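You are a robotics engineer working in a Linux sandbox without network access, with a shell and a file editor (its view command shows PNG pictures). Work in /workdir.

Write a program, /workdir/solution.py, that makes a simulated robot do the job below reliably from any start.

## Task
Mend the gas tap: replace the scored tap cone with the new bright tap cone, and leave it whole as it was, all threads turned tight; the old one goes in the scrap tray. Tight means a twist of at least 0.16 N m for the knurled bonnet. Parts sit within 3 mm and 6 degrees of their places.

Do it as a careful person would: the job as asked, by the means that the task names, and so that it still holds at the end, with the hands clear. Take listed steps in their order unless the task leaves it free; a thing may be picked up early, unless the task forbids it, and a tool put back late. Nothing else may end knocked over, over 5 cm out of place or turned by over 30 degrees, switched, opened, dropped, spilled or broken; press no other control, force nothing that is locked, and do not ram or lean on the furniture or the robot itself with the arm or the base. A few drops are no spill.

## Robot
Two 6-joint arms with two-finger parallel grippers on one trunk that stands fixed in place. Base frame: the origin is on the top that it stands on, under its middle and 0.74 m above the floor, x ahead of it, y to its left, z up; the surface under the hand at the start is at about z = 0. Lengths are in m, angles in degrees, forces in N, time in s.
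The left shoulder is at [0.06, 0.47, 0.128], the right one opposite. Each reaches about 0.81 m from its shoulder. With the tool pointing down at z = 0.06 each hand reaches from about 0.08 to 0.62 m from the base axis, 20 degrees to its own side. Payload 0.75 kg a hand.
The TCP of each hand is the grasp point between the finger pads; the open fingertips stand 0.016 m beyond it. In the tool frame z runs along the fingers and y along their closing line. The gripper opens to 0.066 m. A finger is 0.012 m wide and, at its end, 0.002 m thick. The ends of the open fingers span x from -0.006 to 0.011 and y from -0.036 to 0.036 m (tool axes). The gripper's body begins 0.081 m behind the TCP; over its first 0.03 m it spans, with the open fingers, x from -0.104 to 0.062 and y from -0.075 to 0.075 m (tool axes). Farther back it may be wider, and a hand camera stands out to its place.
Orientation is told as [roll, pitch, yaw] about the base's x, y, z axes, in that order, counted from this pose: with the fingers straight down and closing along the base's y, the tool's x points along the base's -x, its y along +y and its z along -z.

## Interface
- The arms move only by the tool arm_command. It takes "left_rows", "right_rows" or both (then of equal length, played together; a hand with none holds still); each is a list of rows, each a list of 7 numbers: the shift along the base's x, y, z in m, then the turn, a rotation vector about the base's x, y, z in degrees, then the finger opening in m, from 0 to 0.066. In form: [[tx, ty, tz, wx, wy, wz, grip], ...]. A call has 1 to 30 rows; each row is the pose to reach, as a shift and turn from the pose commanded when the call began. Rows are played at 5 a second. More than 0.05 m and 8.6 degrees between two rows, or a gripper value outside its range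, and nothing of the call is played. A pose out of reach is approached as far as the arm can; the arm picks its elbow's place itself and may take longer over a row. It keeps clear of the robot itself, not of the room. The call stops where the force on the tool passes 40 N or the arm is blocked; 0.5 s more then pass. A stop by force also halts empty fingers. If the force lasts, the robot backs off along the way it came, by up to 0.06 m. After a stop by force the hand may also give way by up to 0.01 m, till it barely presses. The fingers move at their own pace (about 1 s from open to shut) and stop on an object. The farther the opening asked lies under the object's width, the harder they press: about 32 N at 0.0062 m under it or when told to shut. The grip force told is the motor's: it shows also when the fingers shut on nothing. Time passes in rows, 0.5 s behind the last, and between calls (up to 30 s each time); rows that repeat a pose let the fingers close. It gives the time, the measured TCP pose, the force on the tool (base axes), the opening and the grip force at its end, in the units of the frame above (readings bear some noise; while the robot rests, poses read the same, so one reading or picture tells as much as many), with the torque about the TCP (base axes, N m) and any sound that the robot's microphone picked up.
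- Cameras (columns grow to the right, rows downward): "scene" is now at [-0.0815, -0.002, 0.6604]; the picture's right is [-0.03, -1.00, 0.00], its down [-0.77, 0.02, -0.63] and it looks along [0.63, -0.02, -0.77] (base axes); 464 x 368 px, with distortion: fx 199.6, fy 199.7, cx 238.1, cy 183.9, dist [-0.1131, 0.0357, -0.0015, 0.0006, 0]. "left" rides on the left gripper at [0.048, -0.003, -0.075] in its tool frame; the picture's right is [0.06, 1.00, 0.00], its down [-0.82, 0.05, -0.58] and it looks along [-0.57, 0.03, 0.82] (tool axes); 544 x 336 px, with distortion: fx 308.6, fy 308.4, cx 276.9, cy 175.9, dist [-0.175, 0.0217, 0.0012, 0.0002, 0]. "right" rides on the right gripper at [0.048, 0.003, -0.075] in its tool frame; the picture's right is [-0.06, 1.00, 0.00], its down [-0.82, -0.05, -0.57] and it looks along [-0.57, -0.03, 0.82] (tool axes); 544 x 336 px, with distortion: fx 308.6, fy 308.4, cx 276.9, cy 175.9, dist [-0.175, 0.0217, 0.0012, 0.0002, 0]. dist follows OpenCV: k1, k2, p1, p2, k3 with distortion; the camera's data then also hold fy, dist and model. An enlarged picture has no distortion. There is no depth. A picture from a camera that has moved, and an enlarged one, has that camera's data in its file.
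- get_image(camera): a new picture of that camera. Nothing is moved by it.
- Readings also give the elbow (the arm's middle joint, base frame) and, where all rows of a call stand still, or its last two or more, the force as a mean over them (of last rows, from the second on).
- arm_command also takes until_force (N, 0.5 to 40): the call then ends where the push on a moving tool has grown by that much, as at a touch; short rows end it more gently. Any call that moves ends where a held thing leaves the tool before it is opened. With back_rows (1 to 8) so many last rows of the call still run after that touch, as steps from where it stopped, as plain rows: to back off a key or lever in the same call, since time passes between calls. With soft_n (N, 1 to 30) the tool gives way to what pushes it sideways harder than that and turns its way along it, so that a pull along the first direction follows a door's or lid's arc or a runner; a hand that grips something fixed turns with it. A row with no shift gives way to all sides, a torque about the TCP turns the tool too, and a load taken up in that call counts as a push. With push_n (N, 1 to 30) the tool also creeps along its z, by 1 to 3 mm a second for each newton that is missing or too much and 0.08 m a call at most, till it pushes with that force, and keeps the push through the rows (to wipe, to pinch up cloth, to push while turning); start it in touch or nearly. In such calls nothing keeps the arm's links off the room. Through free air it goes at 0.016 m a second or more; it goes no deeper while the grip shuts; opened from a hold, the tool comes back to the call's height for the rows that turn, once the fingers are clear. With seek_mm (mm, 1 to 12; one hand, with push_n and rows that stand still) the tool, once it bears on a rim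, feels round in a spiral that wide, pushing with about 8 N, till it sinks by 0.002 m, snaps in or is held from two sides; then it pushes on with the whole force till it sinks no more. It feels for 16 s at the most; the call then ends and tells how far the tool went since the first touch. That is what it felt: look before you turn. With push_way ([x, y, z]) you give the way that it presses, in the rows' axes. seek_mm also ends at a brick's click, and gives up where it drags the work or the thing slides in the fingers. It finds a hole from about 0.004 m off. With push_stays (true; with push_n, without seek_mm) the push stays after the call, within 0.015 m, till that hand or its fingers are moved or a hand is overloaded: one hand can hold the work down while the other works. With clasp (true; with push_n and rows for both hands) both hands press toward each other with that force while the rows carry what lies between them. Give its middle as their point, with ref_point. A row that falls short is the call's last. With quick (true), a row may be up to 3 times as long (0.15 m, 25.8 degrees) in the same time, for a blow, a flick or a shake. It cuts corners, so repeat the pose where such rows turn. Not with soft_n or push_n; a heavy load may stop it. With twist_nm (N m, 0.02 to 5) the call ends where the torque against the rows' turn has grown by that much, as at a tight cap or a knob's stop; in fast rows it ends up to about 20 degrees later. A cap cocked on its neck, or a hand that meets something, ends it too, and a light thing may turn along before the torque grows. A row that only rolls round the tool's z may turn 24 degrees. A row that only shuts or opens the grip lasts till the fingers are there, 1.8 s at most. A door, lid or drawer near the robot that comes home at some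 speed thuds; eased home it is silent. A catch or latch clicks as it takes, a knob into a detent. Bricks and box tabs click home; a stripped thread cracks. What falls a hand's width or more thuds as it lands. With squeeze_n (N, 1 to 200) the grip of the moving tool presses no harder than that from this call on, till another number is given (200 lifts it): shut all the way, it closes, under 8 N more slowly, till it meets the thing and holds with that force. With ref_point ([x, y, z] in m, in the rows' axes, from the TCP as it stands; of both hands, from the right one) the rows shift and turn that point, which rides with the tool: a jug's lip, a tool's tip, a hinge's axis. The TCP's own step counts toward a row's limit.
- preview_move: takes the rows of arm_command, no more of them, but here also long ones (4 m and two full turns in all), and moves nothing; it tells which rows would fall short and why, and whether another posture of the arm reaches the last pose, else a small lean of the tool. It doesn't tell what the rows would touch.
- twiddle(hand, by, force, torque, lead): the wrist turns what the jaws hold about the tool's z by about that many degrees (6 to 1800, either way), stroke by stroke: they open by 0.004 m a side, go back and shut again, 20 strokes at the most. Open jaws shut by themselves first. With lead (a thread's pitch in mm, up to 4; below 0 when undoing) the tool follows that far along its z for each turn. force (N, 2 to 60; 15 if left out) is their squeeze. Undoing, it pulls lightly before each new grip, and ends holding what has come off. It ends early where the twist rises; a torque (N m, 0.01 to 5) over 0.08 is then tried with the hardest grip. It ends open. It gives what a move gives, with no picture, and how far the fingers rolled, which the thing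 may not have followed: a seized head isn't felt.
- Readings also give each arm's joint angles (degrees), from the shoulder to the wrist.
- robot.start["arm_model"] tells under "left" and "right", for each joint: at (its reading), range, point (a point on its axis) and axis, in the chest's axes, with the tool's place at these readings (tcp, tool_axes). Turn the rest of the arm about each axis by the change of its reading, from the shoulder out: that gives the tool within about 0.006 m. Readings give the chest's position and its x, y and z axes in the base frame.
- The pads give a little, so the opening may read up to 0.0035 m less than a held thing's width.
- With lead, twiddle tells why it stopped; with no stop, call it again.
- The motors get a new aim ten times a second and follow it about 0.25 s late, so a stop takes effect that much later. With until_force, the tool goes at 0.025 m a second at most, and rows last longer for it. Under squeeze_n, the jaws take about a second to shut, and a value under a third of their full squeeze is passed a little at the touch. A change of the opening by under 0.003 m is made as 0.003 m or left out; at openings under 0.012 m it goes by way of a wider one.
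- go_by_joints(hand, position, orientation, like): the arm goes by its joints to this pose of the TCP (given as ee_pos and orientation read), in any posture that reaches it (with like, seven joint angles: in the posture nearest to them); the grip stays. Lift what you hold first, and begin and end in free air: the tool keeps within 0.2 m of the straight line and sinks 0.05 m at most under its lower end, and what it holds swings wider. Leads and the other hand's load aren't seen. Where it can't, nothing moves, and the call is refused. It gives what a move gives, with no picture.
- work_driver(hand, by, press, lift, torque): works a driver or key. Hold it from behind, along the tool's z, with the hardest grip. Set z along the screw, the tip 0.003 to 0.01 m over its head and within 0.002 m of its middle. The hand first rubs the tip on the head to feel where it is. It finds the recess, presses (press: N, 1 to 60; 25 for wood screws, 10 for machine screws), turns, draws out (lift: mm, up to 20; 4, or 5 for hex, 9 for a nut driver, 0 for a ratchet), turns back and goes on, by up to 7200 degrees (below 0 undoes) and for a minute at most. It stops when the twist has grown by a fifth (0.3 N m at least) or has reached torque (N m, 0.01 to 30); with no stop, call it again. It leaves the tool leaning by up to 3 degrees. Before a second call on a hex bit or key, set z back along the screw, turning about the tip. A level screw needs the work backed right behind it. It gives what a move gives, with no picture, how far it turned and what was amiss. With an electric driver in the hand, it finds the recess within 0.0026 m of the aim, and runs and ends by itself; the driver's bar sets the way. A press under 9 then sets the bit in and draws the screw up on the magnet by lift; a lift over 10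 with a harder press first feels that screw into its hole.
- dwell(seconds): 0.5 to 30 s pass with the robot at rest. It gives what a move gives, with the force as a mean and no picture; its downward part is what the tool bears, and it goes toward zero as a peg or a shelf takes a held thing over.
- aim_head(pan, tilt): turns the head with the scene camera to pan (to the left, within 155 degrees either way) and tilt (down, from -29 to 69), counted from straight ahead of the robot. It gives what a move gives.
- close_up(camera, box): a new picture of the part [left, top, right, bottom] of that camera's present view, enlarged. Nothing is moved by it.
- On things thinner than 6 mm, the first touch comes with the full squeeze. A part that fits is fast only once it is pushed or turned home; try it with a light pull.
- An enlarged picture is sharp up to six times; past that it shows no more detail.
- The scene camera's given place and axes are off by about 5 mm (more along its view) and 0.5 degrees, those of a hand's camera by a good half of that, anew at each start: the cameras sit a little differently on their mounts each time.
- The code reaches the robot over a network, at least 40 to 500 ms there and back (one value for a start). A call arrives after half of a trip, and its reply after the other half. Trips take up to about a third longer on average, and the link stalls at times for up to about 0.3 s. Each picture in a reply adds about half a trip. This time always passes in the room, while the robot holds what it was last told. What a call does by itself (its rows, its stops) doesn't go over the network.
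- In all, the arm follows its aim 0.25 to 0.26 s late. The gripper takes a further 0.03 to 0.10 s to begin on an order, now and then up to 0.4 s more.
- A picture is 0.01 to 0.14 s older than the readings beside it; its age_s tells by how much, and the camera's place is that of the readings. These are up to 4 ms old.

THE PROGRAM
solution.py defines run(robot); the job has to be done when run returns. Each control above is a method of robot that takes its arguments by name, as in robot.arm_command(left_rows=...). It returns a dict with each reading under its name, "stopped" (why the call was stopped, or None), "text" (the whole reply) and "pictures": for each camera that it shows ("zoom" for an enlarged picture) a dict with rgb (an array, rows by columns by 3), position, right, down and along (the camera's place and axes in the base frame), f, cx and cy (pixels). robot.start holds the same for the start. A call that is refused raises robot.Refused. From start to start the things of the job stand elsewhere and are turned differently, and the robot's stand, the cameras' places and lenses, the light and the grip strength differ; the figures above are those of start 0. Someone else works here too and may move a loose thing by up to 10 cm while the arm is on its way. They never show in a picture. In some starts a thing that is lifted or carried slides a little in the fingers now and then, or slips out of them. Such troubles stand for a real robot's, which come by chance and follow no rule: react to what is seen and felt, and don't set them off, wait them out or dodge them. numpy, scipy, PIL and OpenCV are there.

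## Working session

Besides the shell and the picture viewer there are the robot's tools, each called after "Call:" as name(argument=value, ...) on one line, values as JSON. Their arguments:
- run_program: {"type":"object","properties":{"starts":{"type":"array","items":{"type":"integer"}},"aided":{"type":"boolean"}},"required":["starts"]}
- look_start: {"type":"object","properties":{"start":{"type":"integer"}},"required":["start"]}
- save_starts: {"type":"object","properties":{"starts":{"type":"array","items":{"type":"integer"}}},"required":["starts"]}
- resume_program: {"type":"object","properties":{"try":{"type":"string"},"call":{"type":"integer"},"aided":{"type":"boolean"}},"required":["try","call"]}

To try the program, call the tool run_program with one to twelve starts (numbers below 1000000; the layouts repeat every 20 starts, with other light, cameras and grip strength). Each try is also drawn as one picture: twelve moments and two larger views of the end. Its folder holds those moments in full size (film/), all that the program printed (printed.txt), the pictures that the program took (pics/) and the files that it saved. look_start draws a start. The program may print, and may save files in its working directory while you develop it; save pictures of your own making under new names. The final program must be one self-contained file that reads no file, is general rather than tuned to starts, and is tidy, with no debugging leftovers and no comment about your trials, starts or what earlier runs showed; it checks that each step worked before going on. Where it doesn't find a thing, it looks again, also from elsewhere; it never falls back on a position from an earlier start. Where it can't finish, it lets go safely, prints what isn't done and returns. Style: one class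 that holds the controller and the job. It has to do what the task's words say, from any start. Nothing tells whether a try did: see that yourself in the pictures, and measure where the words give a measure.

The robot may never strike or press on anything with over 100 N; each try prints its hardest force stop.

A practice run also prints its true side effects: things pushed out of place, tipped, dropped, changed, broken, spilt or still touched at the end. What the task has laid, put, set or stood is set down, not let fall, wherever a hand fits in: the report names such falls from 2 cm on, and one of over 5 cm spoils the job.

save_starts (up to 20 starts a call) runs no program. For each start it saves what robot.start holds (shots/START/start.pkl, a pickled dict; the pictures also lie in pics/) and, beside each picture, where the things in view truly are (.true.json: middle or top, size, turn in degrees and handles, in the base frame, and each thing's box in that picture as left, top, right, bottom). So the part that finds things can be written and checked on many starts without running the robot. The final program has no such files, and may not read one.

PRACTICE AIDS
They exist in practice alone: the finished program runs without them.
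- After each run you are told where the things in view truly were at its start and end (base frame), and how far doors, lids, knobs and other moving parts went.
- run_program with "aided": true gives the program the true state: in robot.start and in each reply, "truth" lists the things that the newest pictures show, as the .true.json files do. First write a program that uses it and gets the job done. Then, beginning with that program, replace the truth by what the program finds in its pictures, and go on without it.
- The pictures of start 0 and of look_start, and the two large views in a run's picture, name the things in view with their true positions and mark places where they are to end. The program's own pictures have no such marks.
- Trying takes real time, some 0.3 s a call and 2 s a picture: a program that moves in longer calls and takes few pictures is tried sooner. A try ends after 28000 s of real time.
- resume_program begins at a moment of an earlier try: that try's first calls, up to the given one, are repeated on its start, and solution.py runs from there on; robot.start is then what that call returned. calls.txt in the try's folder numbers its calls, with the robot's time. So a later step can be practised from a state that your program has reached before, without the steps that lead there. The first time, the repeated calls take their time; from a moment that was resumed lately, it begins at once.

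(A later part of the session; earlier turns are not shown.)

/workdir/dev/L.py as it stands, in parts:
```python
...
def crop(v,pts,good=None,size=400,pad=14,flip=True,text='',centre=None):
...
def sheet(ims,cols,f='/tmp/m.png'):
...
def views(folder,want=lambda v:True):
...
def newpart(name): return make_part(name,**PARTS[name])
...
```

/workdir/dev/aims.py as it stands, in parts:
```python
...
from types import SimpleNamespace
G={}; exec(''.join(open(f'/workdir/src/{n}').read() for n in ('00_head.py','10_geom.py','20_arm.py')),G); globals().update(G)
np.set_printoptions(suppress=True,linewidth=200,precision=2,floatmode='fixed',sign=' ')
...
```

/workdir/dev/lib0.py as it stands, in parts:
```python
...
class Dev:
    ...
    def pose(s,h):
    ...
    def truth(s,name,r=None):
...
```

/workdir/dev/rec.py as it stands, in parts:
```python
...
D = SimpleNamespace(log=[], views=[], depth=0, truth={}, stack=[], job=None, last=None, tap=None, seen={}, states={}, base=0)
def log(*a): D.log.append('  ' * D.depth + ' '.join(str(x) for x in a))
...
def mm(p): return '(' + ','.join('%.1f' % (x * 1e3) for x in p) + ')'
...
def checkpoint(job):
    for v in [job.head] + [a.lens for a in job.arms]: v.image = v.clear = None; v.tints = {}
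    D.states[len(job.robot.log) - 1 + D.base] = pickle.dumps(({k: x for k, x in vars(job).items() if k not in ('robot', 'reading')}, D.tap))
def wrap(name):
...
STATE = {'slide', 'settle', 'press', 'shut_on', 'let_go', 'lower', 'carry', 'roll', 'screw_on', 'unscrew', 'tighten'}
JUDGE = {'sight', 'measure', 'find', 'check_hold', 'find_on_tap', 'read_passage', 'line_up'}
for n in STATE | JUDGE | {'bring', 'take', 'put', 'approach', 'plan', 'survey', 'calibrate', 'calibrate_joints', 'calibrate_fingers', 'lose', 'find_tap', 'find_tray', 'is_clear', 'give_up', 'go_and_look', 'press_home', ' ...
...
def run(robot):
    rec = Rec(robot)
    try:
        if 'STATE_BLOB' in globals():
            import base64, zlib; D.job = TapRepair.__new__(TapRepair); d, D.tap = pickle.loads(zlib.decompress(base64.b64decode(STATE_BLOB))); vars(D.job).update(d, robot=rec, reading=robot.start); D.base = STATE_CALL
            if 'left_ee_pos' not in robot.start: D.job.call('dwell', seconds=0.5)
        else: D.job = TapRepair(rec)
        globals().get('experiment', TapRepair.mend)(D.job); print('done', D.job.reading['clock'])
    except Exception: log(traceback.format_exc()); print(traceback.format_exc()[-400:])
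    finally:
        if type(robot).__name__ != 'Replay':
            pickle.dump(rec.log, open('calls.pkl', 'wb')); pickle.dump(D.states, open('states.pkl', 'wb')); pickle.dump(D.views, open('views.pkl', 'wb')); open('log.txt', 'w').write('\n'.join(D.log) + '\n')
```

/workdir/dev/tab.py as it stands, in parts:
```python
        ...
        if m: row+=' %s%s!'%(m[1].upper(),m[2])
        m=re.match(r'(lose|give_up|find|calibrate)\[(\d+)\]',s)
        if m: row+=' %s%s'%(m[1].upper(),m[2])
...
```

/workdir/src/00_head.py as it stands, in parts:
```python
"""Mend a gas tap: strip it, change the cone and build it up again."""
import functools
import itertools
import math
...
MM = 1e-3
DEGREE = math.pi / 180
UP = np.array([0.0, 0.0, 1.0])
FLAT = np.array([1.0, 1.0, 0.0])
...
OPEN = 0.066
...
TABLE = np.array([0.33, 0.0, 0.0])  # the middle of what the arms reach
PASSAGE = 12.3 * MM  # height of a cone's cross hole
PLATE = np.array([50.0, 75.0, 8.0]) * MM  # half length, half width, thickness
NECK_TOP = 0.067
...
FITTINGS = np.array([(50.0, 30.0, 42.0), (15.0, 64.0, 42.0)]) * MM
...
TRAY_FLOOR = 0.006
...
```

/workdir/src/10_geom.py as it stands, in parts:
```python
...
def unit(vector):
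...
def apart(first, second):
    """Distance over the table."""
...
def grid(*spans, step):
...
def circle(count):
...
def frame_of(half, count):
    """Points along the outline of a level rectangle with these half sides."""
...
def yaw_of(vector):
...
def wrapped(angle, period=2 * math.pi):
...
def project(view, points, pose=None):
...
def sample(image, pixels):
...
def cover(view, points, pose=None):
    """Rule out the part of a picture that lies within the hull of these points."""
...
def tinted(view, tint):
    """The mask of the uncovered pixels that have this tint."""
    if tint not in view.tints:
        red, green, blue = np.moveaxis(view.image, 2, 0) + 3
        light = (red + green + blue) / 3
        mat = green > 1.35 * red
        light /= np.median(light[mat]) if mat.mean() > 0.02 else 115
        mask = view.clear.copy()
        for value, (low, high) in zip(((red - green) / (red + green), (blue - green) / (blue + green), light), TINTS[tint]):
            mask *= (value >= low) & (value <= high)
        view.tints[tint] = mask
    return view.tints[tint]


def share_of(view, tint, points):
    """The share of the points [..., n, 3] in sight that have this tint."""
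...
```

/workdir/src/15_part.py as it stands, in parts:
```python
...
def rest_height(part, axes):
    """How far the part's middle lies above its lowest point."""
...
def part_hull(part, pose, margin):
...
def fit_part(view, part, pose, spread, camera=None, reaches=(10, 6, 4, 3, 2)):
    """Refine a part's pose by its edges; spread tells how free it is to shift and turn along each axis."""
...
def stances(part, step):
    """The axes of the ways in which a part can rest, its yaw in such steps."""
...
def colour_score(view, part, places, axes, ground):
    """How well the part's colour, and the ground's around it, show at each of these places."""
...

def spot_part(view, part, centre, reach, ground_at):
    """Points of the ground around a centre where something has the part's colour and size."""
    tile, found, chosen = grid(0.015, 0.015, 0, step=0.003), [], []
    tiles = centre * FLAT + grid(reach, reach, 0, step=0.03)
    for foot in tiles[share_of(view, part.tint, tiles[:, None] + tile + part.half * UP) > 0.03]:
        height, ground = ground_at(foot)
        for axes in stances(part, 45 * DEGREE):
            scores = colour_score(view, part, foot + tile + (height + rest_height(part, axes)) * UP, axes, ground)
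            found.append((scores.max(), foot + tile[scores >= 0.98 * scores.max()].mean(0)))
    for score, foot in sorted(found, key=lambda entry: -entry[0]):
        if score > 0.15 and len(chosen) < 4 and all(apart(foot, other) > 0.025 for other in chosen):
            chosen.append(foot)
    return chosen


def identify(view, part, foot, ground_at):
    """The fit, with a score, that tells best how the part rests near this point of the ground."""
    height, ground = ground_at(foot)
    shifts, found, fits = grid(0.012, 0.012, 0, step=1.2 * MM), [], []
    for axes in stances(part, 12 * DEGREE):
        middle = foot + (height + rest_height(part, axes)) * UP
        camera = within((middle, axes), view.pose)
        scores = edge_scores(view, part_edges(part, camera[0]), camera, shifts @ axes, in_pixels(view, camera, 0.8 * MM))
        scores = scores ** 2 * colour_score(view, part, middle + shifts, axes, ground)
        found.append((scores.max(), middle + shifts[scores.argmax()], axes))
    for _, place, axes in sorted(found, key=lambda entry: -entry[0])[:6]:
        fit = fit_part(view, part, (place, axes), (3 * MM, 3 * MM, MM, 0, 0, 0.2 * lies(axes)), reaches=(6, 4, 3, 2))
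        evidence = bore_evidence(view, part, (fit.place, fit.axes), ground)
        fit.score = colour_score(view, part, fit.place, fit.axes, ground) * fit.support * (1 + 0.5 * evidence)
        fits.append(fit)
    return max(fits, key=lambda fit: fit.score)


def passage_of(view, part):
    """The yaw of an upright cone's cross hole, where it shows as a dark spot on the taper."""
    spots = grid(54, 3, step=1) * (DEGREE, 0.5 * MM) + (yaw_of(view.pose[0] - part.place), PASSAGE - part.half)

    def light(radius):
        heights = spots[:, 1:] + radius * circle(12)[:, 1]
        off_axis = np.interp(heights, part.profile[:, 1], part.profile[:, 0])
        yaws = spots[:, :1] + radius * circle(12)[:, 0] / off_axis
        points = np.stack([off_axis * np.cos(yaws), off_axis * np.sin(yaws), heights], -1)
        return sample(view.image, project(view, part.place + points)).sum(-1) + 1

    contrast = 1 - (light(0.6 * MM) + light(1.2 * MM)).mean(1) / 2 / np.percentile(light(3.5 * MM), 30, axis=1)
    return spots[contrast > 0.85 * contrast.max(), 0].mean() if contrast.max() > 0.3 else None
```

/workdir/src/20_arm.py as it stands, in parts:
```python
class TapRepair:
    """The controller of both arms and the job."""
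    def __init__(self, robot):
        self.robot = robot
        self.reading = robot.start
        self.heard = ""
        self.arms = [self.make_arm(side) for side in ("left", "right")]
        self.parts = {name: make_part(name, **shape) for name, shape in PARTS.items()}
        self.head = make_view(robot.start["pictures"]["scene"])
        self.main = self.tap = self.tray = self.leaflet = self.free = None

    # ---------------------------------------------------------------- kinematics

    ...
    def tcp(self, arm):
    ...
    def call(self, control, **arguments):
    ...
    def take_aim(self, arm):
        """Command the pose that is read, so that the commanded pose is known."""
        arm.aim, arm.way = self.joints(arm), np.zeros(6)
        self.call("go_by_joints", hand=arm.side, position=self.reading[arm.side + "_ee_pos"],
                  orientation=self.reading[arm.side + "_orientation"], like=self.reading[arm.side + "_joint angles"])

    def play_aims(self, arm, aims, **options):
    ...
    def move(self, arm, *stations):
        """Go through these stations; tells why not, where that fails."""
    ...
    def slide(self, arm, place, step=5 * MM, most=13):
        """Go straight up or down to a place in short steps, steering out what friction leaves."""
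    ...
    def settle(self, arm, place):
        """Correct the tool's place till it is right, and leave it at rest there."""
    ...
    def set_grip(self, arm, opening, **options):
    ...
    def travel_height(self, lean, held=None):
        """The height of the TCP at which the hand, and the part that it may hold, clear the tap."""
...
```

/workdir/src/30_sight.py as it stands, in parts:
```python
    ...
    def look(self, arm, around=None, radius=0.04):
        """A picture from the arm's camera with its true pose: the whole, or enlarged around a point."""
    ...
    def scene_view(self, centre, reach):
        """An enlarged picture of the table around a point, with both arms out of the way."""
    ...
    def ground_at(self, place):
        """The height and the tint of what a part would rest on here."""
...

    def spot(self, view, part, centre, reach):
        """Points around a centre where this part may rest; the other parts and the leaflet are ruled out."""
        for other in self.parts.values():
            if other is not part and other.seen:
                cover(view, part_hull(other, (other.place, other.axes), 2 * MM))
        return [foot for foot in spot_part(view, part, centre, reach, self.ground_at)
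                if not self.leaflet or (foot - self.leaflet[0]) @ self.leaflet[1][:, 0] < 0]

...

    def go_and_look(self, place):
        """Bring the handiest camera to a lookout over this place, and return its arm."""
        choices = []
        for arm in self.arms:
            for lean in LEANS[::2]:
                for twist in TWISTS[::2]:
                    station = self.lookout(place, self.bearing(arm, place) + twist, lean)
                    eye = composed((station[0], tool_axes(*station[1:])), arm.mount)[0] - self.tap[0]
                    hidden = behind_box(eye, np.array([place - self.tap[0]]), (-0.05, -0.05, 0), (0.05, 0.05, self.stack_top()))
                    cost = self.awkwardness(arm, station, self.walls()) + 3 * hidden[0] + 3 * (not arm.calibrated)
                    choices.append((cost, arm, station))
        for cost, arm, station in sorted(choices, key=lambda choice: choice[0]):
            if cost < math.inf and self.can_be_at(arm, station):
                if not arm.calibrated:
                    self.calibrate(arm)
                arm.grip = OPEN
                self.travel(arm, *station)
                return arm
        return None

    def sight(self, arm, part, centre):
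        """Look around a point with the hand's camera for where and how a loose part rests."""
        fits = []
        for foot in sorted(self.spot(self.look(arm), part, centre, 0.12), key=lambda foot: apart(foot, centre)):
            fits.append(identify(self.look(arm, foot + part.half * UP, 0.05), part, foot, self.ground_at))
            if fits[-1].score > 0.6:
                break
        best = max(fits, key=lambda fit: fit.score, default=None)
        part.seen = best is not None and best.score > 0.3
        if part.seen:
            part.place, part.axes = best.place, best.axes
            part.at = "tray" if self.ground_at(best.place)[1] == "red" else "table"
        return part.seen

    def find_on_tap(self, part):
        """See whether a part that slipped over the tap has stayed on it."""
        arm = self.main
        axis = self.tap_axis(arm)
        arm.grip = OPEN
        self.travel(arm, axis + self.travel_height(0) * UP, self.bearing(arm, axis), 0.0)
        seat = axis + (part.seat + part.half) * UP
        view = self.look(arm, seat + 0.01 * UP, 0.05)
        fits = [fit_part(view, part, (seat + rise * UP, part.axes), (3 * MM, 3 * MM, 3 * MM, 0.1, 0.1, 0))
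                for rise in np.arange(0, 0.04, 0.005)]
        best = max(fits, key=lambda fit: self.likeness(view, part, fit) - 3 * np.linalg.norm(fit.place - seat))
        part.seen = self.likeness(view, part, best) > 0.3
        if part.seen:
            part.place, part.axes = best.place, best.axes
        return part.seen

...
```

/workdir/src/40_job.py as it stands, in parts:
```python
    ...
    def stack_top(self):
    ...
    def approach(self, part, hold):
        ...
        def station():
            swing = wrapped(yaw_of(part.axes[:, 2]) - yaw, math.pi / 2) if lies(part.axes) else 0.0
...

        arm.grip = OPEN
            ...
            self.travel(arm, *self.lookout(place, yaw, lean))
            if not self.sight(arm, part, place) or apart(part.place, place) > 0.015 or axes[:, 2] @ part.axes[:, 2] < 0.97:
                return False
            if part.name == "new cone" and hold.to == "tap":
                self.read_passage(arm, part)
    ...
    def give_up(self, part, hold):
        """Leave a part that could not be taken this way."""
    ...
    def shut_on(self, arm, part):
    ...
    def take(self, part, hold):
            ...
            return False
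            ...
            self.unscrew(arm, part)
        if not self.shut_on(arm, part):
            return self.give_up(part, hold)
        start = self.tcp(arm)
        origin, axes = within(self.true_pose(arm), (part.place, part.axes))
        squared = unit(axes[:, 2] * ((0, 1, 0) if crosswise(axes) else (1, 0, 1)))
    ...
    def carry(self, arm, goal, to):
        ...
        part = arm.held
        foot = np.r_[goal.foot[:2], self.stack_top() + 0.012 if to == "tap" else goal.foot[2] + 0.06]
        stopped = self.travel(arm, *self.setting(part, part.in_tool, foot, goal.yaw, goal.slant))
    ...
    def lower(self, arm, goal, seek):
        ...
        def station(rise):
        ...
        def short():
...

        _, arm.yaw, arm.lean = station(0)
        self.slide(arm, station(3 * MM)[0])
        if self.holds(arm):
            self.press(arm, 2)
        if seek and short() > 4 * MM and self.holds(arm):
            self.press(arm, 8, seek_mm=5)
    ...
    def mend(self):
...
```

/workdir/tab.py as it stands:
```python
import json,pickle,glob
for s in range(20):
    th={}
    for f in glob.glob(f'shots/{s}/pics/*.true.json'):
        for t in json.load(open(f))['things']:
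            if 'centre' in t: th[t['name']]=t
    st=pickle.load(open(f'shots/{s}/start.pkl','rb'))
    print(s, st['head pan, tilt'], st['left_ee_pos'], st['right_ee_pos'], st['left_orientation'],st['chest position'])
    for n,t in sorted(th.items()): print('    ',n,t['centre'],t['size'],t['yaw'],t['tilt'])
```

```bash
cd /workdir && grep -H "read_passage\|line_up" runs/03[12]_*/log.txt | sed 's/runs.//; s/.log.txt: */ /' | awk '{printf "%s %s %s | ", $1, substr($2,1,4), $NF; if (NR%4==0) print ""}'; cat > /tmp/a.py <<'EOF'
import sys; sys.path.insert(0,'/workdir/dev')
from L import *
ims=[]
for f in sorted(glob.glob('runs/03[12]_*')):
    for v in views(f,lambda v:v.stack[-1]=='read_passage'):
        part=newpart('new cone'); part.place=fit_part(v,part,(v.part.place,np.eye(3)),(2*MM,2*MM,MM,0,0,0)).place
        y=passage_of(v,part); t=v.truth['bright tap cone']['yaw']; e=yaw_of(v.pose[0]-part.place)
        off=wrapped(t*DEGREE-e,math.pi)/DEGREE
        el=math.degrees(math.asin(unit(v.pose[0]-part.place)[2]))
        r=np.interp(PASSAGE-part.half,part.profile[:,1],part.profile[:,0])
        pts=[part.place+(PASSAGE-part.half)*UP+r*np.array([math.cos(a),math.sin(a),0]) for a in [e+off*DEGREE]]
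        c=project(v,part.place-0.01*UP+.016*circle(4)@v.pose[1].T)
        ims.append(crop(v,np.concatenate([c,project(v,np.array(pts))]),size=200,pad=0,text='%s\noff %.0f el %.0f\nerr %s'%(v.tag,off,el,None if y is None else round(wrapped(y-t*DEGREE,math.pi)/DEGREE,1))))
sheet(ims,7)
EOF
python3 /tmp/a.py
```

```text
031_start0 read -86.0/92 | 031_start0 line -87.0/91 | 031_start12 read 7.0/-173 | 031_start12 line 88.0/-90 | 
031_start13 read -70.0/-64 | 031_start13 line -96.0/-90 | 031_start9 read 60.0/-121 | 031_start9 line 90.0/-91 | 
032_start1 read -59.0/-53 | 032_start1 line -96.0/-90 | 032_start10 read -87.0/91 | 032_start10 line -87.0/91 | 
032_start11 read -4.0/179 | 032_start11 line -92.0/90 | 032_start14 read -78.0/-70 | 032_start14 line -97.0/-90 | 
032_start15 read -53.0/123 | 032_start15 line -86.0/90 | 032_start2 read 94.0/-82 | 032_start2 line 87.0/-90 | 
032_start3 read 85.0/-93 | 032_start3 line 88.0/-90 | 032_start4 read 105.0/-70 | 032_start4 line 86.0/-90 | 
032_start5 read -49.0/133 | 032_start5 line -89.0/90 | 032_start6 read 70.0/68 | 032_start6 line 91.0/90 | 
032_start7 read 154.0/158 | 032_start7 line 87.0/91 | 032_start8 read 90.0/91 | 032_start8 line 88.0/90 | 
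```

View /tmp/m.png

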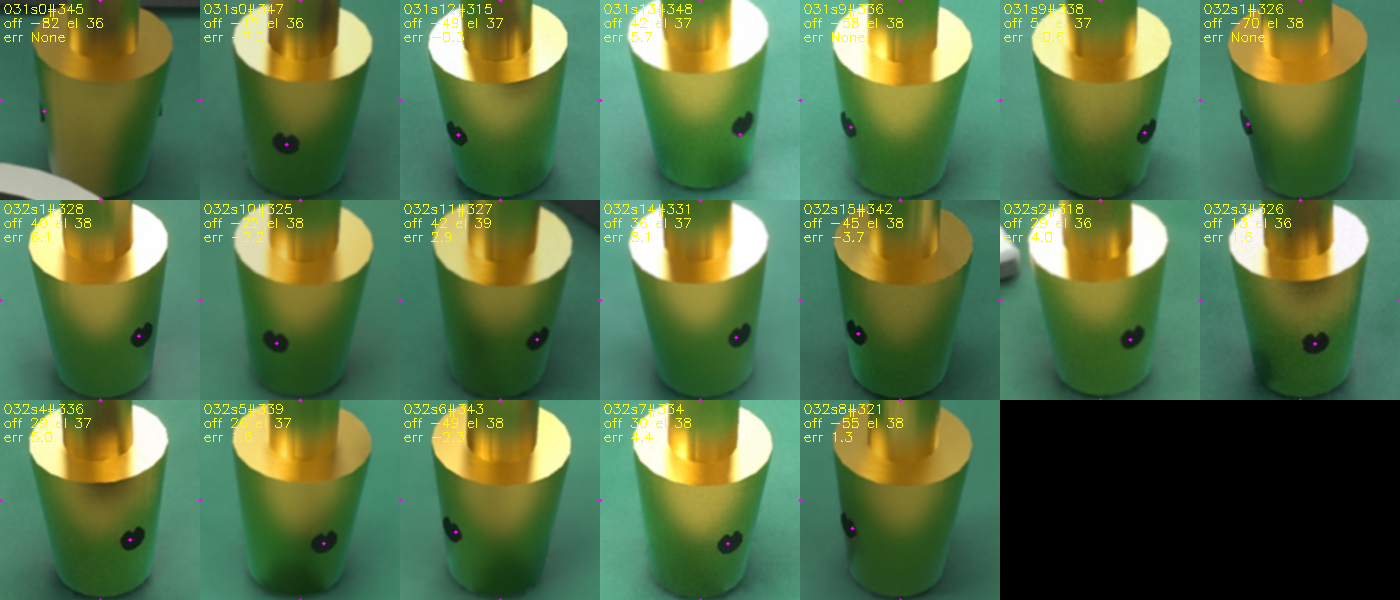

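```bash
cd /workdir && cat > /tmp/a.py <<'EOF'
import sys; sys.path.insert(0,'/workdir/dev')
from L import *
def pas(view, part, proud, frac):
    spots = grid(54, 3, step=1) * (DEGREE, 0.5 * MM) + (yaw_of(view.pose[0] - part.place), PASSAGE - part.half)
    def light(radius):
        heights = spots[:, 1:] + radius * circle(12)[:, 1]
        off_axis = np.interp(heights, part.profile[:, 1], part.profile[:, 0])+proud
        yaws = spots[:, :1] + radius * circle(12)[:, 0] / off_axis
        points = np.stack([off_axis * np.cos(yaws), off_axis * np.sin(yaws), heights], -1)
        return sample(view.image, project(view, part.place + points)).sum(-1) + 1
    contrast = 1 - (light(0.6 * MM) + light(1.2 * MM)).mean(1) / 2 / np.percentile(light(3.5 * MM), 30, axis=1)
    return spots[contrast > frac * contrast.max(), 0].mean() if contrast.max() > 0.3 else np.nan
R=[]
for f in sorted(glob.glob('runs/03[12]_*')):
    for v in views(f,lambda v:v.stack[-1]=='read_passage'):
        part=newpart('new cone'); part.place=fit_part(v,part,(v.part.place,np.eye(3)),(2*MM,2*MM,MM,0,0,0)).place
        t=v.truth['bright tap cone']['yaw']; e=yaw_of(v.pose[0]-part.place)
        R.append([wrapped(t*DEGREE-e,math.pi)/DEGREE]+[wrapped(pas(v,part,p*MM,fr)-t*DEGREE,math.pi)/DEGREE for fr in (.85,.7) for p in (0,.4,.7,1.0)])
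R=np.array(sorted(R)); print(R.round(1))
EOF
python3 /tmp/a.py
```

```text
[[-82.2   nan   nan   nan   nan   nan   nan   nan   nan]
 [-69.8   nan   nan   nan  17.3   nan   nan   nan  18.3]
 [-57.8   nan   5.1   5.7   7.4   nan   5.9   6.8   7.7]
 [-54.6   1.3   1.7   2.7   3.7   2.    2.8   3.5   4.7]
 [-49.1  -2.3  -0.8  -0.2   0.7  -1.1  -0.3   0.3   1.2]
 [-49.   -0.3   0.1   2.2   5.    0.2   1.3   2.5   4.9]
 [-44.8  -3.7  -2.2   0.3   2.7  -2.5  -1.3   0.3   2.6]
 [-21.8  -2.2  -1.1  -0.1   0.8  -2.5  -0.8  -0.2   0.5]
 [-11.7  -2.   -1.2  -0.6  -0.2  -1.6  -1.1  -0.5   0.1]
 [ 13.3   1.6   0.8   0.2  -0.3   1.6   0.8   0.1  -0.3]
 [ 25.7   1.6   0.1  -1.2  -2.4   2.    0.   -1.1  -2.2]
 [ 29.1   5.    2.6   1.4  -0.1   4.7   2.7   1.2  -0.1]
 [ 29.1   4.    2.2   0.7  -0.6   4.    1.9   0.6  -0.8]
 [ 30.2   4.4   2.    0.8  -0.8   4.3   2.2   0.8  -0.5]
 [ 36.2   8.1   4.4   2.3   0.6   6.9   4.3   2.3   0.8]
 [ 39.8   6.1   4.1   1.5  -0.5   4.5   3.9   1.8  -0.4]
 [ 41.7   2.9  -0.6  -2.6  -5.    2.6  -0.8  -2.9  -4.9]
 [ 41.9   5.7   2.6   0.6   nan   5.2   3.4   1.1   nan]
 [ 51.2  -0.6  -1.4  -2.5  -5.2  -1.3  -2.4  -3.   -4.8]]
```

```bash
cd /workdir && cat > /tmp/ed.py <<'EOF'
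def edit(f,*pairs):
    s=open('/workdir/src/'+f).read()
    for a,b in pairs:
        assert s.count(a)==1,(f,a,s.count(a))
        s=s.replace(a,b)
    open('/workdir/src/'+f,'w').write(s)
def between(f,a,b,new):
    s=open('/workdir/src/'+f).read(); i=s.index(a); j=s.index(b,i) if b else len(s)
    open('/workdir/src/'+f,'w').write(s[:i]+new+s[j:])
EOF
cp /tmp/ed.py dev/ed.py; cat > /tmp/e.py <<'EOF'
import sys; sys.path.insert(0,'/workdir/dev')
from ed import *
edit('00_head.py',
('''    steel=(''','''    glare=((-0.08, 0.08), (-0.1, 0.08), (1.6, 9)),
    steel=('''),
('''PASSAGE = 12.3 * MM  # height of a cone's cross hole
''','''TILES = [TABLE + (x, y, 0) for x in (-0.16, 0.12) for y in (-0.3, 0, 0.3)]
PASSAGE = np.array([9.7, 12.3]) * MM  # radius and height of the mouth of a cone's cross hole
'''))
edit('10_geom.py',
('''        view.tints[tint] = mask
    return view.tints[tint]
''','''        view.tints[tint] = np.maximum(mask, tinted(view, "glare")) if tint == "brass" else mask
    return view.tints[tint]


def changed(view, before):
    """The mask of the pixels that differ from an earlier picture of the same view."""
    return cv2.dilate(np.float32(np.abs(view.image - before.image).max(-1) > 16), np.ones((3, 3)))
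'''))
between('15_part.py','def spot_part','def identify','''def spot_part(view, part, centre, reach, ground_at):
    """Points of the ground around a centre where something has the part's colour and size."""
    tile, found, chosen = grid(0.015, 0.015, 0, step=0.003), [], []
    tiles = centre * FLAT + grid(reach, reach, 0, step=0.03)
    for foot in tiles[share_of(view, part.tint, tiles[:, None] + tile + part.half * UP) > 0.03]:
        height, ground = ground_at(foot)
        for axes in stances(part, 45 * DEGREE):
            scores = colour_score(view, part, foot + tile + (height + rest_height(part, axes)) * UP, axes, ground)
            telling = 1.0 if ground == "mat" else 0.5  # the other grounds are coloured much like the parts
            found.append((telling * scores.max(), foot + tile[scores >= 0.98 * scores.max()].mean(0)))
    for score, foot in sorted(found, key=lambda entry: -entry[0]):
        if score > 0.1 and len(chosen) < 4 and all(apart(foot, other) > 0.025 for other in chosen):
            chosen.append(foot)
    return chosen


''')
between('15_part.py','def passage_of',None,'''def passage_of(view, part):
    """The yaw of an upright cone's cross hole, where it shows as a dark spot on the taper."""
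    facing, (off_axis, height) = yaw_of(view.pose[0] - part.place), PASSAGE
    spots = grid(56, 3, step=1) * (DEGREE, 0.5 * MM) + (facing, height - part.half)

    def light(radius):
        yaws, heights = spots[:, :1] + radius * circle(12)[:, 0] / off_axis, spots[:, 1:] + radius * circle(12)[:, 1]
        points = np.stack([off_axis * np.cos(yaws), off_axis * np.sin(yaws), heights], -1)
        return sample(view.image, project(view, part.place + points)).sum(-1) + 1

    contrast = 1 - (light(0.6 * MM) + light(1.2 * MM)).mean(1) / 2 / np.percentile(light(3.5 * MM), 30, axis=1)
    yaw = spots[contrast >= contrast.max() - 0.1, 0].mean()
    return yaw if contrast.max() > 0.3 and abs(yaw - facing) < 48 * DEGREE else None
''')
edit('20_arm.py',
('''        self.main = self.tap = self.tray = self.leaflet = self.free = None
''','''        self.main = self.tap = self.tray = self.leaflet = self.free = None
        self.first_views = {}
'''),
('''        self.call("go_by_joints", hand=arm.side, position=self.reading[arm.side + "_ee_pos"],
                  orientation=self.reading[arm.side + "_orientation"], like=self.reading[arm.side + "_joint angles"])
''','''        with contextlib.suppress(self.robot.Refused):  # the later moves steer out what is left
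            self.call("go_by_joints", hand=arm.side, position=self.reading[arm.side + "_ee_pos"],
                      orientation=self.reading[arm.side + "_orientation"], like=self.reading[arm.side + "_joint angles"])
'''))
edit('00_head.py',('import functools\n','import contextlib\nimport functools\n'))
between('30_sight.py','    def spot(self','    def go_and_look','''    def spot(self, view, part, centre, reach, before=None):
        """Points around a centre where this part may rest; known things, and what was there before, are ruled out."""
        for other in self.parts.values():
            if other is not part and other.seen:
                cover(view, part_hull(other, (other.place, other.axes), 2 * MM))
        for half in (*(0.9 * FITTINGS), (0.02, 0.02, NECK_TOP)):
            corners = frame_of(half, 8) @ self.tap[1].T + self.tap[0]
            cover(view, np.concatenate([corners + 0.015 * UP, corners + half[2] * UP]))
        if before not in (None, view):
            view.tints[part.tint] = tinted(view, part.tint) * changed(view, before)
        return [foot for foot in spot_part(view, part, centre, reach, self.ground_at)
                if not self.leaflet or (foot - self.leaflet[0]) @ self.leaflet[1][:, 0] < 0]

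    def guesses(self, part):
        """Places to look at for a part, with scores: what the scene camera suggests, then all the table."""
        fits = []
        for tile, centre in enumerate(TILES):
            view = self.scene_view(centre, 0.18)
            feet = self.spot(view, part, centre, 0.15, self.first_views.setdefault(tile, view))
            fits += [identify(view, part, foot, self.ground_at) for foot in feet]
        yield from [(fit.place, fit.score) for fit in sorted(fits, key=lambda fit: -fit.score)[:4] if fit.score > 0.1]
        last = self.tap[0] if part.place is None else part.place
        for place in [last] + sorted(TABLE + grid(0.16, 0.32, 0, step=0.16), key=lambda place: apart(place, last)):
            yield place, 0.0

    def find(self, part):
        """Find a part that is not where it was thought to be."""
        if part.at == "perch" and self.find_on_tap(part):
            return
        part.at, tried = "table", []
        for place, score in self.guesses(part):
            if all(apart(place, other) > 0.02 for other in tried):
                tried.append(place)
                arm = self.go_and_look(place)
                if arm and (self.sight(arm, part, place, max(0.3, 0.65 - score / 2)) or self.scan(arm, part, place)):
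                    return
        raise RuntimeError(f"the {part.name} was not found")

''')
between('30_sight.py','    def sight(self','    def find_on_tap','''    def sight(self, arm, part, place, least):
        """Whether the hand's camera shows a loose part at this place with such a score; notes how it rests."""
        fit = identify(self.look(arm, place * FLAT + part.half * UP, 0.05), part, place * FLAT, self.ground_at)
        part.seen = fit.score > least
        if part.seen:
            part.place, part.axes = fit.place, fit.axes
            part.at = "tray" if self.ground_at(fit.place)[1] == "red" else "table"
        return part.seen

    def scan(self, arm, part, centre):
        """Whether the hand's camera shows a loose part anywhere around a point."""
        return any(self.sight(arm, part, foot, 0.65) for foot in self.spot(self.look(arm), part, centre, 0.12))

''')
edit('40_job.py',
('''            if not self.sight(arm, part, place) or apart(part.place, place) > 0.015 or axes[:, 2] @ part.axes[:, 2] < 0.97:
                return False
''','''            found = self.sight(arm, part, place, 0.3) or self.scan(arm, part, place)
            if not found or apart(part.place, place) > 0.015 or axes[:, 2] @ part.axes[:, 2] < 0.97:
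                return False
'''),
('''        if not self.shut_on(arm, part):
            return self.give_up(part, hold)
''','''        if not self.shut_on(arm, part):
            part.seen = was == "tap"
            return self.give_up(part, hold)
'''),
('''self.stack_top() + 0.012 if to == "tap" else''','''self.stack_top() + 0.016 if to == "tap" else'''),
('''        _, arm.yaw, arm.lean = station(0)
        self.slide(arm, station(3 * MM)[0])
''','''        _, arm.yaw, arm.lean = station(0)
        if goal.foot[2] > TRAY_FLOOR:
            self.settle(arm, station(short())[0])
        self.slide(arm, station(3 * MM)[0])
'''))
EOF
python3 /tmp/e.py; sed -i 's/if before not in (None, view):/if before is not None and before is not view:/' src/30_sight.py
python3 - <<'EOF'
s=open('/workdir/dev/rec.py').read()
s=s.replace("JUDGE = {'sight',","JUDGE = {'sight', 'scan',")
s=s.replace("if k not in ('robot', 'reading')}, D.tap))","if k not in ('robot', 'reading', 'first_views')}, D.tap))")
s=s.replace("vars(D.job).update(d, robot=rec,","vars(D.job).update(d, first_views={}, robot=rec,")
open('/workdir/dev/rec.py','w').write(s)
EOF
cat > dev/x5.py <<'EOF'
import random
def experiment(job):
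    rng = random.Random(int(abs(job.reading['left_ee_pos'][0]) * 1e4))
    plain = TapRepair.carry; done = set()
    def carry(self, arm, goal, to):
        part = arm.held; key = part.name, self.dropping_to
        if key not in done and rng.random() < globals().get('CHANCE', 0.3):
            here = self.tcp(arm); f = rng.uniform(0.1, 0.9)
            height = self.travel_height(arm.lean, part) if rng.random() < 0.7 else here[2]
            there = here + f * (goal.foot - here) * FLAT * (height > here[2] or here[2] > 0.1)
            self.move(arm, (np.r_[here[:2], max(height, here[2])], arm.yaw, arm.lean), (np.r_[there[:2], max(height, here[2])], arm.yaw, arm.lean))
            log('DROP', part.name, 'from', mm(self.tcp(arm)))
            self.set_grip(arm, min(arm.width + 0.012, OPEN)); self.set_grip(arm, 0)
        done.add(key)
        return plain(self, arm, goal, to)
    TapRepair.carry = carry
    bring = TapRepair.bring
    def bring2(self, name, to):
        self.dropping_to = to; return bring(self, name, to)
    TapRepair.bring = bring2
    job.mend()
EOF
sed -i "s/m=re.match(r'(lose|give_up|find|calibrate)/if s.startswith('DROP'): row+=' DROP'\n        m=re.match(r'(lose|give_up|find|calibrate|scan)/" dev/tab.py; ./mk.sh dev/x5.py
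```

```text
(no output)
```

Call:
run_program(starts=[16,17,18,19,5,7], aided=true)

```text
start 16: the program ran to its end; ended at 599 s after 457 calls; force stops 0; side effects: none; picture: runs/033_start16/film.png
truly, at the start (base frame, m): bright tap cone middle [0.285, 0.074, 0.024], turned -163.0 degrees; knurled bonnet middle [0.33, -0.05, 0.079], turned -90.0 degrees; tap knob middle [0.33, -0.05, 0.127], turned -90.0 degrees; scrap tray top [0.302, -0.336, 0.006], turned -103.0 degrees; scrap tray middle [0.302, -0.336, 0.018], turned -103.0 degrees; leaflet middle [0.552, -0.076, 0.133], turned -90.0 degrees
truly, at the end (base frame, m): bright tap cone middle [0.285, 0.074, 0.024], turned -163.0 degrees; tap spring middle [0.333, -0.141, 0.008], turned -157.0 degrees; tap spindle middle [0.124, -0.153, 0.023], turned -103.0 degrees; knurled bonnet middle [0.182, -0.055, 0.019], turned 119.0 degrees; tap knob middle [0.222, -0.154, 0.011], turned -55.0 degrees; scored tap cone middle [0.33, -0.05, 0.068], turned -90.0 degrees; scrap tray top [0.302, -0.336, 0.006], turned -103.0 degrees; scrap tray middle [0.302, -0.336, 0.018], turned -103.0 degrees
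Stopped: the spring was not found. Not done: take out the spring; put the scored cone in the scrap tray; put in the new cone; put back the spring; put back the spindle; screw the bonnet tight; press the knob home.
done 598.6

start 17: the program ran to its end; ended at 368 s after 338 calls; force stops 0; side effects: none; picture: runs/033_start17/film.png
truly, at the start (base frame, m): bright tap cone middle [0.297, 0.205, 0.024], turned -77.0 degrees; knurled bonnet middle [0.33, 0.1, 0.079], turned -90.0 degrees; tap knob middle [0.33, 0.1, 0.127], turned -90.0 degrees; scrap tray top [0.279, -0.177, 0.006], turned -101.0 degrees; scrap tray middle [0.279, -0.177, 0.018], turned -101.0 degrees; leaflet middle [0.568, 0.002, 0.133], turned -79.0 degrees
truly, at the end (base frame, m): bright tap cone middle [0.332, 0.193, 0.01], turned 94.0 degrees; tap spindle middle [0.292, 0.171, 0.015], turned -139.0 degrees; knurled bonnet middle [0.199, 0.027, 0.019], turned 89.0 degrees; tap knob middle [0.187, 0.147, 0.011], turned -120.0 degrees; scrap tray top [0.279, -0.177, 0.006], turned -101.0 degrees; scrap tray middle [0.279, -0.177, 0.018], turned -101.0 degrees
Stopped: the spindle was not found. Not done: take out the spindle; take out the spring; put the scored cone in the scrap tray; put in the new cone; put back the spring; put back the spindle; screw the bonnet tight; press the knob home.
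done 367.7

start 18: the program ran to its end; ended at 955 s after 802 calls; force stops 0; side effects: none; picture: runs/033_start18/film.png
truly, at the start (base frame, m): bright tap cone middle [0.445, 0.34, 0.024], turned -137.0 degrees; knurled bonnet middle [0.38, 0.05, 0.079], turned -90.0 degrees; tap knob middle [0.38, 0.05, 0.127], turned -90.0 degrees; scrap tray top [0.434, -0.228, 0.006], turned -88.0 degrees; scrap tray middle [0.434, -0.228, 0.018], turned -88.0 degrees; leaflet middle [0.636, 0.05, 0.133], turned -84.0 degrees
truly, at the end (base frame, m): bright tap cone middle [0.38, 0.05, 0.068], turned -93.0 degrees; tap spring middle [0.38, 0.051, 0.077], turned -79.0 degrees; tap spindle middle [0.254, 0.094, 0.009], turned -92.0 degrees; knurled bonnet middle [0.233, 0.075, 0.019], turned 84.0 degrees; tap knob middle [0.313, 0.182, 0.011], turned 35.0 degrees; scored tap cone middle [0.438, -0.228, 0.03], turned -116.0 degrees; scrap tray top [0.434, -0.228, 0.006], turned -88.0 degrees; scrap tray middle [0.434, -0.228, 0.018], turned -88.0 degrees
Stopped: the spindle could not be brought to the tap. Not done: put back the spindle; screw the bonnet tight; press the knob home.
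done 955.2

start 19: the program ran to its end; ended at 1036 s after 892 calls; force stops 0; side effects: none; picture: runs/033_start19/film.png
truly, at the start (base frame, m): bright tap cone middle [0.384, 0.11, 0.024], turned 26.0 degrees; knurled bonnet middle [0.28, -0.05, 0.079], turned -90.0 degrees; tap knob middle [0.28, -0.05, 0.127], turned -90.0 degrees; scrap tray top [0.183, -0.295, 0.006], turned -125.0 degrees; scrap tray middle [0.183, -0.295, 0.018], turned -125.0 degrees; leaflet middle [0.548, 0.068, 0.133], turned -101.0 degrees
truly, at the end (base frame, m): knurled bonnet middle [0.28, -0.05, 0.079], turned 118.0 degrees; tap knob middle [0.28, -0.05, 0.127], turned 38.0 degrees; scored tap cone middle [0.189, -0.298, 0.016], turned 27.0 degrees; scrap tray top [0.183, -0.295, 0.006], turned -125.0 degrees; scrap tray middle [0.183, -0.295, 0.018], turned -125.0 degrees
The tap is mended.
done 1035.9

start 5: the program ran to its end; ended at 1569 s after 1094 calls; force stops 0; side effects: tap bonnet on the floor; picture: runs/033_start5/film.png
truly, at the start (base frame, m): bright tap cone middle [0.153, 0.115, 0.024], turned -49.0 degrees; knurled bonnet middle [0.28, 0.05, 0.079], turned -90.0 degrees; tap knob middle [0.28, 0.05, 0.127], turned -90.0 degrees; scrap tray top [0.368, -0.211, 0.006], turned -90.0 degrees; leaflet middle [0.46, 0.15, 0.133], turned -94.0 degrees; scrap tray middle [0.368, -0.211, 0.018], turned -90.0 degrees
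truly, at the end (base frame, m): bright tap cone middle [0.281, 0.05, 0.068], turned 92.0 degrees; tap spring middle [0.281, 0.049, 0.077], turned 5.0 degrees; tap spindle middle [0.28, 0.05, 0.106], turned -106.0 degrees; tap knob middle [0.221, 0.213, 0.011], turned -79.0 degrees; scored tap cone middle [0.369, -0.209, 0.03], turned -119.0 degrees; scrap tray top [0.368, -0.211, 0.006], turned -90.0 degrees; scrap tray middle [0.368, -0.211, 0.018], turned -90.0 degrees; leaflet middle [0.46, 0.15, 0.133], turned -94.0 degrees
Stopped: the bonnet was not found. Not done: screw the bonnet tight; press the knob home.
done 1568.7

start 7: the program ran to its end; ended at 868 s after 674 calls; force stops 0; side effects: none; picture: runs/033_start7/film.png
truly, at the start (base frame, m): bright tap cone middle [0.237, 0.211, 0.024], turned 154.0 degrees; knurled bonnet middle [0.33, 0.1, 0.079], turned -90.0 degrees; tap knob middle [0.33, 0.1, 0.127], turned -90.0 degrees; scrap tray top [0.2, -0.01, 0.006], turned -74.0 degrees; leaflet middle [0.542, 0.187, 0.133], turned -106.0 degrees; scrap tray middle [0.2, -0.01, 0.018], turned -74.0 degrees
truly, at the end (base frame, m): knurled bonnet middle [0.33, 0.1, 0.079], turned 103.0 degrees; tap knob middle [0.33, 0.1, 0.127], turned -88.0 degrees; scored tap cone middle [0.2, -0.009, 0.03], turned -102.0 degrees; scrap tray top [0.2, -0.01, 0.006], turned -74.0 degrees; leaflet middle [0.542, 0.187, 0.133], turned -106.0 degrees; scrap tray middle [0.2, -0.01, 0.018], turned -74.0 degrees
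The tap is mended.
done 867.8
```

```bash
cd /workdir; python3 dev/tab.py runs/033_start* | cut -c1-900
```

```text
== runs/033_start16
 CALIBRATE10 FIND22 s
31 knob table        |r58 m m <44  pop> c c m
77 bonnet table      |r58 m m c c m
168 spindle table    |r58 m m c DROP <187  thud> CARRY189! c!(210,106,39 t0/0) LOSE190 FIND192 s |r-84 s m m c c m |r-10 L-44>58 s m m c c m
290 spring table     |r58 m m c DROP <311  thud> CARRY313! c!(20,143,36 t0/0) LOSE314 FIND316 s |r94 L0>-0 APPROACH325! s |r106 s m m SHUT_ON342! GIVE_UP343 FIND350 s! SCAN359 s! s! s! s! SCAN365 s! s! s! s! SCAN371 s! s! s! s! s! SCAN378 s! s! s! s! SCAN384 s! s! s! SCAN389 s! s! s! SCAN394 s! s! s! s! s! SCAN401 s! s! SCAN405 s! s! s! s! s! SCAN412 s! SCAN415 s! s! s! s! SCAN421 s! s! s! CALIBRATE425 s! SCAN442 s! s! SCAN446 s! SCAN449 s! s! SCAN453 s!
   Stopped: the spring was not found. Not done: take out the spring; put the scored cone in the scrap tray; put in the new cone; put back the spring; put back the spindle; screw the bonnet tight; press the knob home. done 598.6
== runs/033_start17
 CALIBRATE10 FIND22 s
31 knob table        |l-55 m m <43  pop> c c m
79 bonnet table      |l-55 m m c c m
177 spindle table    |l-55 m m c DROP CARRY201! c!(124,-149,39 t0/0) LOSE202 FIND204 s!(85,-78,-69 t77/0) SCAN213 s!(85,-78,-69 t77/0) s!(85,-78,-69 t77/0) s!(85,-78,-69 t77/0) s!(85,-78,-69 t77/0) s!(85,-78,-69 t77/0) SCAN220 s!(85,-78,-69 t77/0) s!(85,-78,-69 t77/0) s!(85,-78,-69 t77/0) s!(85,-78,-69 t77/0) s!(85,-78,-69 t77/0) SCAN227 s!(85,-78,-69 t77/0) s!(85,-78,-69 t77/0) s!(85,-78,-69 t77/0) s!(85,-78,-69 t77/0) s!(85,-78,-69 t77/0) SCAN234 s!(85,-78,-69 t77/0) s!(85,-78,-69 t77/0) s!(85,-78,-69 t77/0) s!(85,-78,-69 t77/0) s!(85,-78,-69 t77/0) SCAN241 s! s! s! s! s! SCAN248 s! s! s! s! s!(85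,-78,-69 t77/0) SCAN255 s!(85,-78,-69 t77/0) s!(85,-78,-69 t77/0) s!(85,-78,-69 t77/0) s!(85,-78,-69 t77/0) s!(85,-78,-69 t77/0) SCAN262 s!(85,-78,-69 t77/0) s!(85,-78,-69 t77/0) s!(85,-78,-69 t77/0) s!(85,-78,-69 t77/0) s!(85,-78,-69 t77/0) SCAN269 s! s! s! s! s! SCAN276 s! SCAN279 s! s! SCAN
   Stopped: the spindle was not found. Not done: take out the spindle; take out the spring; put the scored cone in the scrap tray; put in the new cone; put back the spring; put back the spindle; screw the bonnet tight; press the knob home. done 367.7
== runs/033_start18
 CALIBRATE10 FIND22 s
31 knob table        |l-52 m m <40  pop> c DROP <47  thud> CARRY49! c!(68,-136,76 t1/0) LOSE50 FIND52 s |l-25 L12>12 APPROACH61! s |l-25 L52>-35 s(4,1,-1 t90/87) m(6,0,-1 t90/87) m(5,0,1 t90/87) c(4,-0,1 t90/87) c(1,-1,-2 t177/1) m(1,-1,-2 t180/0)
104 bonnet table     |l-52 m m c c m
198 spindle table    |l-52 m m c c m
242 spring table     |l-52 m m SHUT_ON253! GIVE_UP254 |l-82 m m c(2,1,4 t3/0) c m
312 old cone tray    |r59 L18>18 CALIBRATE314 m m c c m
376 new cone tap     |l-18 L0>-0 s m m c c m
421 line_up True     -92.0/-90 m m m
457 spring tap       |l-37 s m m c DROP CARRY480! c!(-76,231,-86 t0/1) LOSE481 FIND483 f!(-75,231,-98 t0/1) s |l-37 L0>-0 s m m c c m
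538 spindle tap      |l-63 L0>-0 s m m c DROP <559  thud> CARRY561! c!(-165,124,-93 t0/0) LOSE562 FIND564 f(-124,44,-97 t102/3) |l-53 L0>-2 m(-124,43,-97 t102/3) m(-124,43,-96 t102/3) SHUT_ON577! GIVE_UP578 FIND584 f(-125,43,-96 t102/8) |l-113 L0>-3 m(-126,42,-96 t102/8) m(-126,42,-96 t102/8) SHUT_ON601! GIVE_UP602 FIND608 f(-123,42,-103 t102/11) |l-23 L12>2 APPROACH610! m!(-123,42,-103 t102/11) GIVE_UP612 FIND618 f(-124,44,-108 t102/15) |l-83 L12>-1 APPROACH620! m!(-124,44,-108 t102/15) GIVE_UP622 FIND629 f(-124,42,-96 t102/12) |l-143 L0>2 APPROACH631! m(-124,43,-96 t102/12) m!(-124,43,-96 t102/12) GIVE_UP644 FIND650 f(-124,42,-102 t102/12) |l52 APPROACH652! m(-124,42,-102 t102/12) m!(-124,42,-102 t102/12) GIVE_UP666 FIND672 f(-124,43,-95 t102/11) |l7 L12>3 APPROACH674! m!(-124,43,-95 t102/11) GIVE_UP676 FIND683 f(-124,44,-107 t102/16) |l-173 L0>13 APPROACH685! m(-124,44,-107 t102/16) m
   Stopped: the spindle could not be brought to the tap. Not done: put back the spindle; screw the bonnet tight; press the knob home. done 955.2
== runs/033_start19
 CALIBRATE10 FIND22 s
31 knob table        |r62 m m <46  pop> c DROP <53  thud> CARRY55! c!(123,92,75 t2/0) LOSE56 FIND58 s |l17 L-40>53 CALIBRATE67 s m m c c m |l-104 L-32>55 s m m c c m
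174 bonnet table     |r62 m m c c m
276 spindle table    |r62 m m c c m
319 spring table     |r62 m m c c m
367 old cone tray    |r62 m m c(2,3,-7 t0/2) DROP CARRY392! c!(94,248,0 t0/0) LOSE393 FIND395 s |r66 L0>-0 s m m c c m! FIND452 s
461 new cone tap     |l-49 L12>12 s m m c c m
511 line_up True     83.0/-90 m m m
542 spring tap       |r78 s m m c(1,-3,4 t0/0) DROP <566  thud> CARRY568! c!(-117,85,-97 t0/0) LOSE569 FIND571 f(-72,49,-74 t0/1) |r62 L0>-1 APPROACH573! m!(-72,49,-74 t0/1) GIVE_UP575 FIND582 f(-72,49,-73 t0/3) |r92 L0>-1 APPROACH584! m!(-72,49,-73 t0/3) GIVE_UP586 FIND593 f!(-72,49,-73 t0/3) s |r-3 s m m c c m
650 spindle tap      |r52 s m m c c m
689 bonnet tap       |r90 L0>-0 s m m c c m
737 screw_on True    m m m
816 knob tap         |r80 s m m c c m
858 press_home True  m m <877  snap> m
   The tap is mended. done 1035.9
== runs/033_start5
 CALIBRATE10 FIND22 s
31 knob table        |l-62 m m <44  pop> c c m
80 bonnet table      |l-62 m m c DROP CARRY153! c!(180,-150,73 t0/1) LOSE154 FIND156 s |l40 APPROACH165! s |l40 s m m SHUT_ON181! GIVE_UP182 FIND188 s |l-139 APPROACH197! s |l-139 s m m SHUT_ON213! GIVE_UP214 FIND220 s |l41 s m m SHUT_ON244! GIVE_UP245 FIND252 s |l-138 s m m SHUT_ON276! GIVE_UP277 FIND283 s |l-49 L0>-0 APPROACH292! s m slide296:blocked GIVE_UP301 |l-49 L0>-0 APPROACH307! s m slide311:blocked GIVE_UP316 |l-48 L0>-0 APPROACH323! s m slide327:blocked GIVE_UP333 |l41 s m m SHUT_ON354! GIVE_UP355 FIND362 s |l-228 L-12>-12 APPROACH371! s m slide376:blocked GIVE_UP382 |l-228 APPROACH388! s m slide392:blocked GIVE_UP398 |l-48 L0>-0 s m m c c m(-4,-0,-1 t90/90) |l7 L-40>50 s m m c c m
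495 spindle table    |l-62 m(7,-2,1 t18/0) <515 the held thing left the tool> <520  thud, thud> m c c m
563 spring table     |l-62 m m c(-0,0,5 t0/0) c(2,1,4 t1/0) m
613 old cone tray    |r67 L12>12 CALIBRATE615 m m c c m
684 new cone tap     |l-76 L0>-0 APPROACH684! s!(-33,-3,-12 t82/0) SCAN687 s!(-33,-3,-12 t82/0) s!(-33,-3,-12 t82/0) s!(-33,-3,-12 t82/0) s!(-33,-3,-12 t82/0) FIND692 s |l-60 s m m c(2,-0,2 t83/90) c(4,-0,2 t82/90) m(3,1,0 t82/90) |l-161 L-32>58 s(4,2,1 t82/84) m(4,0,2 t82/84) m(4,-0,2 t82/84) c(5,-1,3 t83/83) c m |l-81 L0>-0 s m m c c m
836 line_up True     93.0/90 m m m
871 spring tap       |l-49 L0>-0 s m m c DROP CARRY894! c!(-66,247,-89 t0/0) LOSE895 FIND897 f! s(3,-2,1 t180/0) |l-14 L0>-0 s(4,-1,1 t180/0) m(3,-3,1 t180/0) m(4,-3,1 t180/0) c(4,-2,1 t178/1) c(0,-2,2 t179/1) m(0,-2,1 t180/0)
950 spindle tap      |l-77 L0>-0 s m m c c m
991 bonnet tap       |l-82 L0>-0 APPROACH991! s!(548,951,-738 t90/0) SCAN993 s!(548,951,-738 t90/0) s!(548,951,-738 t90/0) s!(548,951,-738 t90/0) s!(548,951,-738 t90/0) FIND998 s!(548,951,-738 t90/0) SCAN1007 s!(548,951,-738 t90/0) s!(548,951,-738 t90/0) s!(548,951,-738 t90/0) s!(548,951,-738 t90/0) s!(548,951,-738 t90/0) SCAN1014 s!(548,951,-738 t90/0) s!(548,951,-738 t90/0) s!(548,951,-738 t90/0) s!(548,951,-738 t90/0) s!(548,951,-738 t90/0) SCAN1021 s!(548,951,-738 t90/0) s!(548,951,-738 t90/0) s!(548,951,-738 t90/0) s!(548,951,-738 t90/0) s!(548,951,-738 t90/0) SCAN1028 s!(548,951,-738 t90/0) s!(548,951,-738 t90/0) s!(548,951,-738 t90/0) s!(548,951,-738 t90/0) s!(548,951,-738 t90/0) SCAN1035 s!(548,951,-738 t90/0) s!(548,951,-738 t90/0) s!(548,951,-738 t90/0) s!(548,951,-738 t90/0) s!(548,951,-738 t90/0) SCAN1042 s!(548,951,-738 t90/0) s!(548,951,-738 t90/0) s!(548,951,-738 t90/0) s!
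   Stopped: the bonnet was not found. Not done: screw the bonnet tight; press the knob home. done 1568.7
== runs/033_start7
 CALIBRATE10 FIND22 s
31 knob table        |l-55 m m <48  pop> c c m! FIND83 s
92 bonnet table      |l-55 m m c c m
192 spindle table    |l-55 m m c c m
237 spring table     |l-55 m m c DROP <259  thud> CARRY261! c!(91,-209,41 t0/0) LOSE262 FIND264 s
273 old cone tray    |l-55 m m c c m
323 new cone tap     |l-57 L0>-0 s m m c c m
368 line_up True     90.0/91 m m m
401 spring tap       |l-46 s m m c c m
443 spindle tap      |l-17 L0>-0 s m m c c m
482 bonnet tap       |l-83 L0>-0 s m m c c m
531 screw_on True    m m m
600 knob tap         |l-72 L0>-0 s m m c c m
642 press_home True  m m <659  snap> m
   The tap is mended. done 867.8
```

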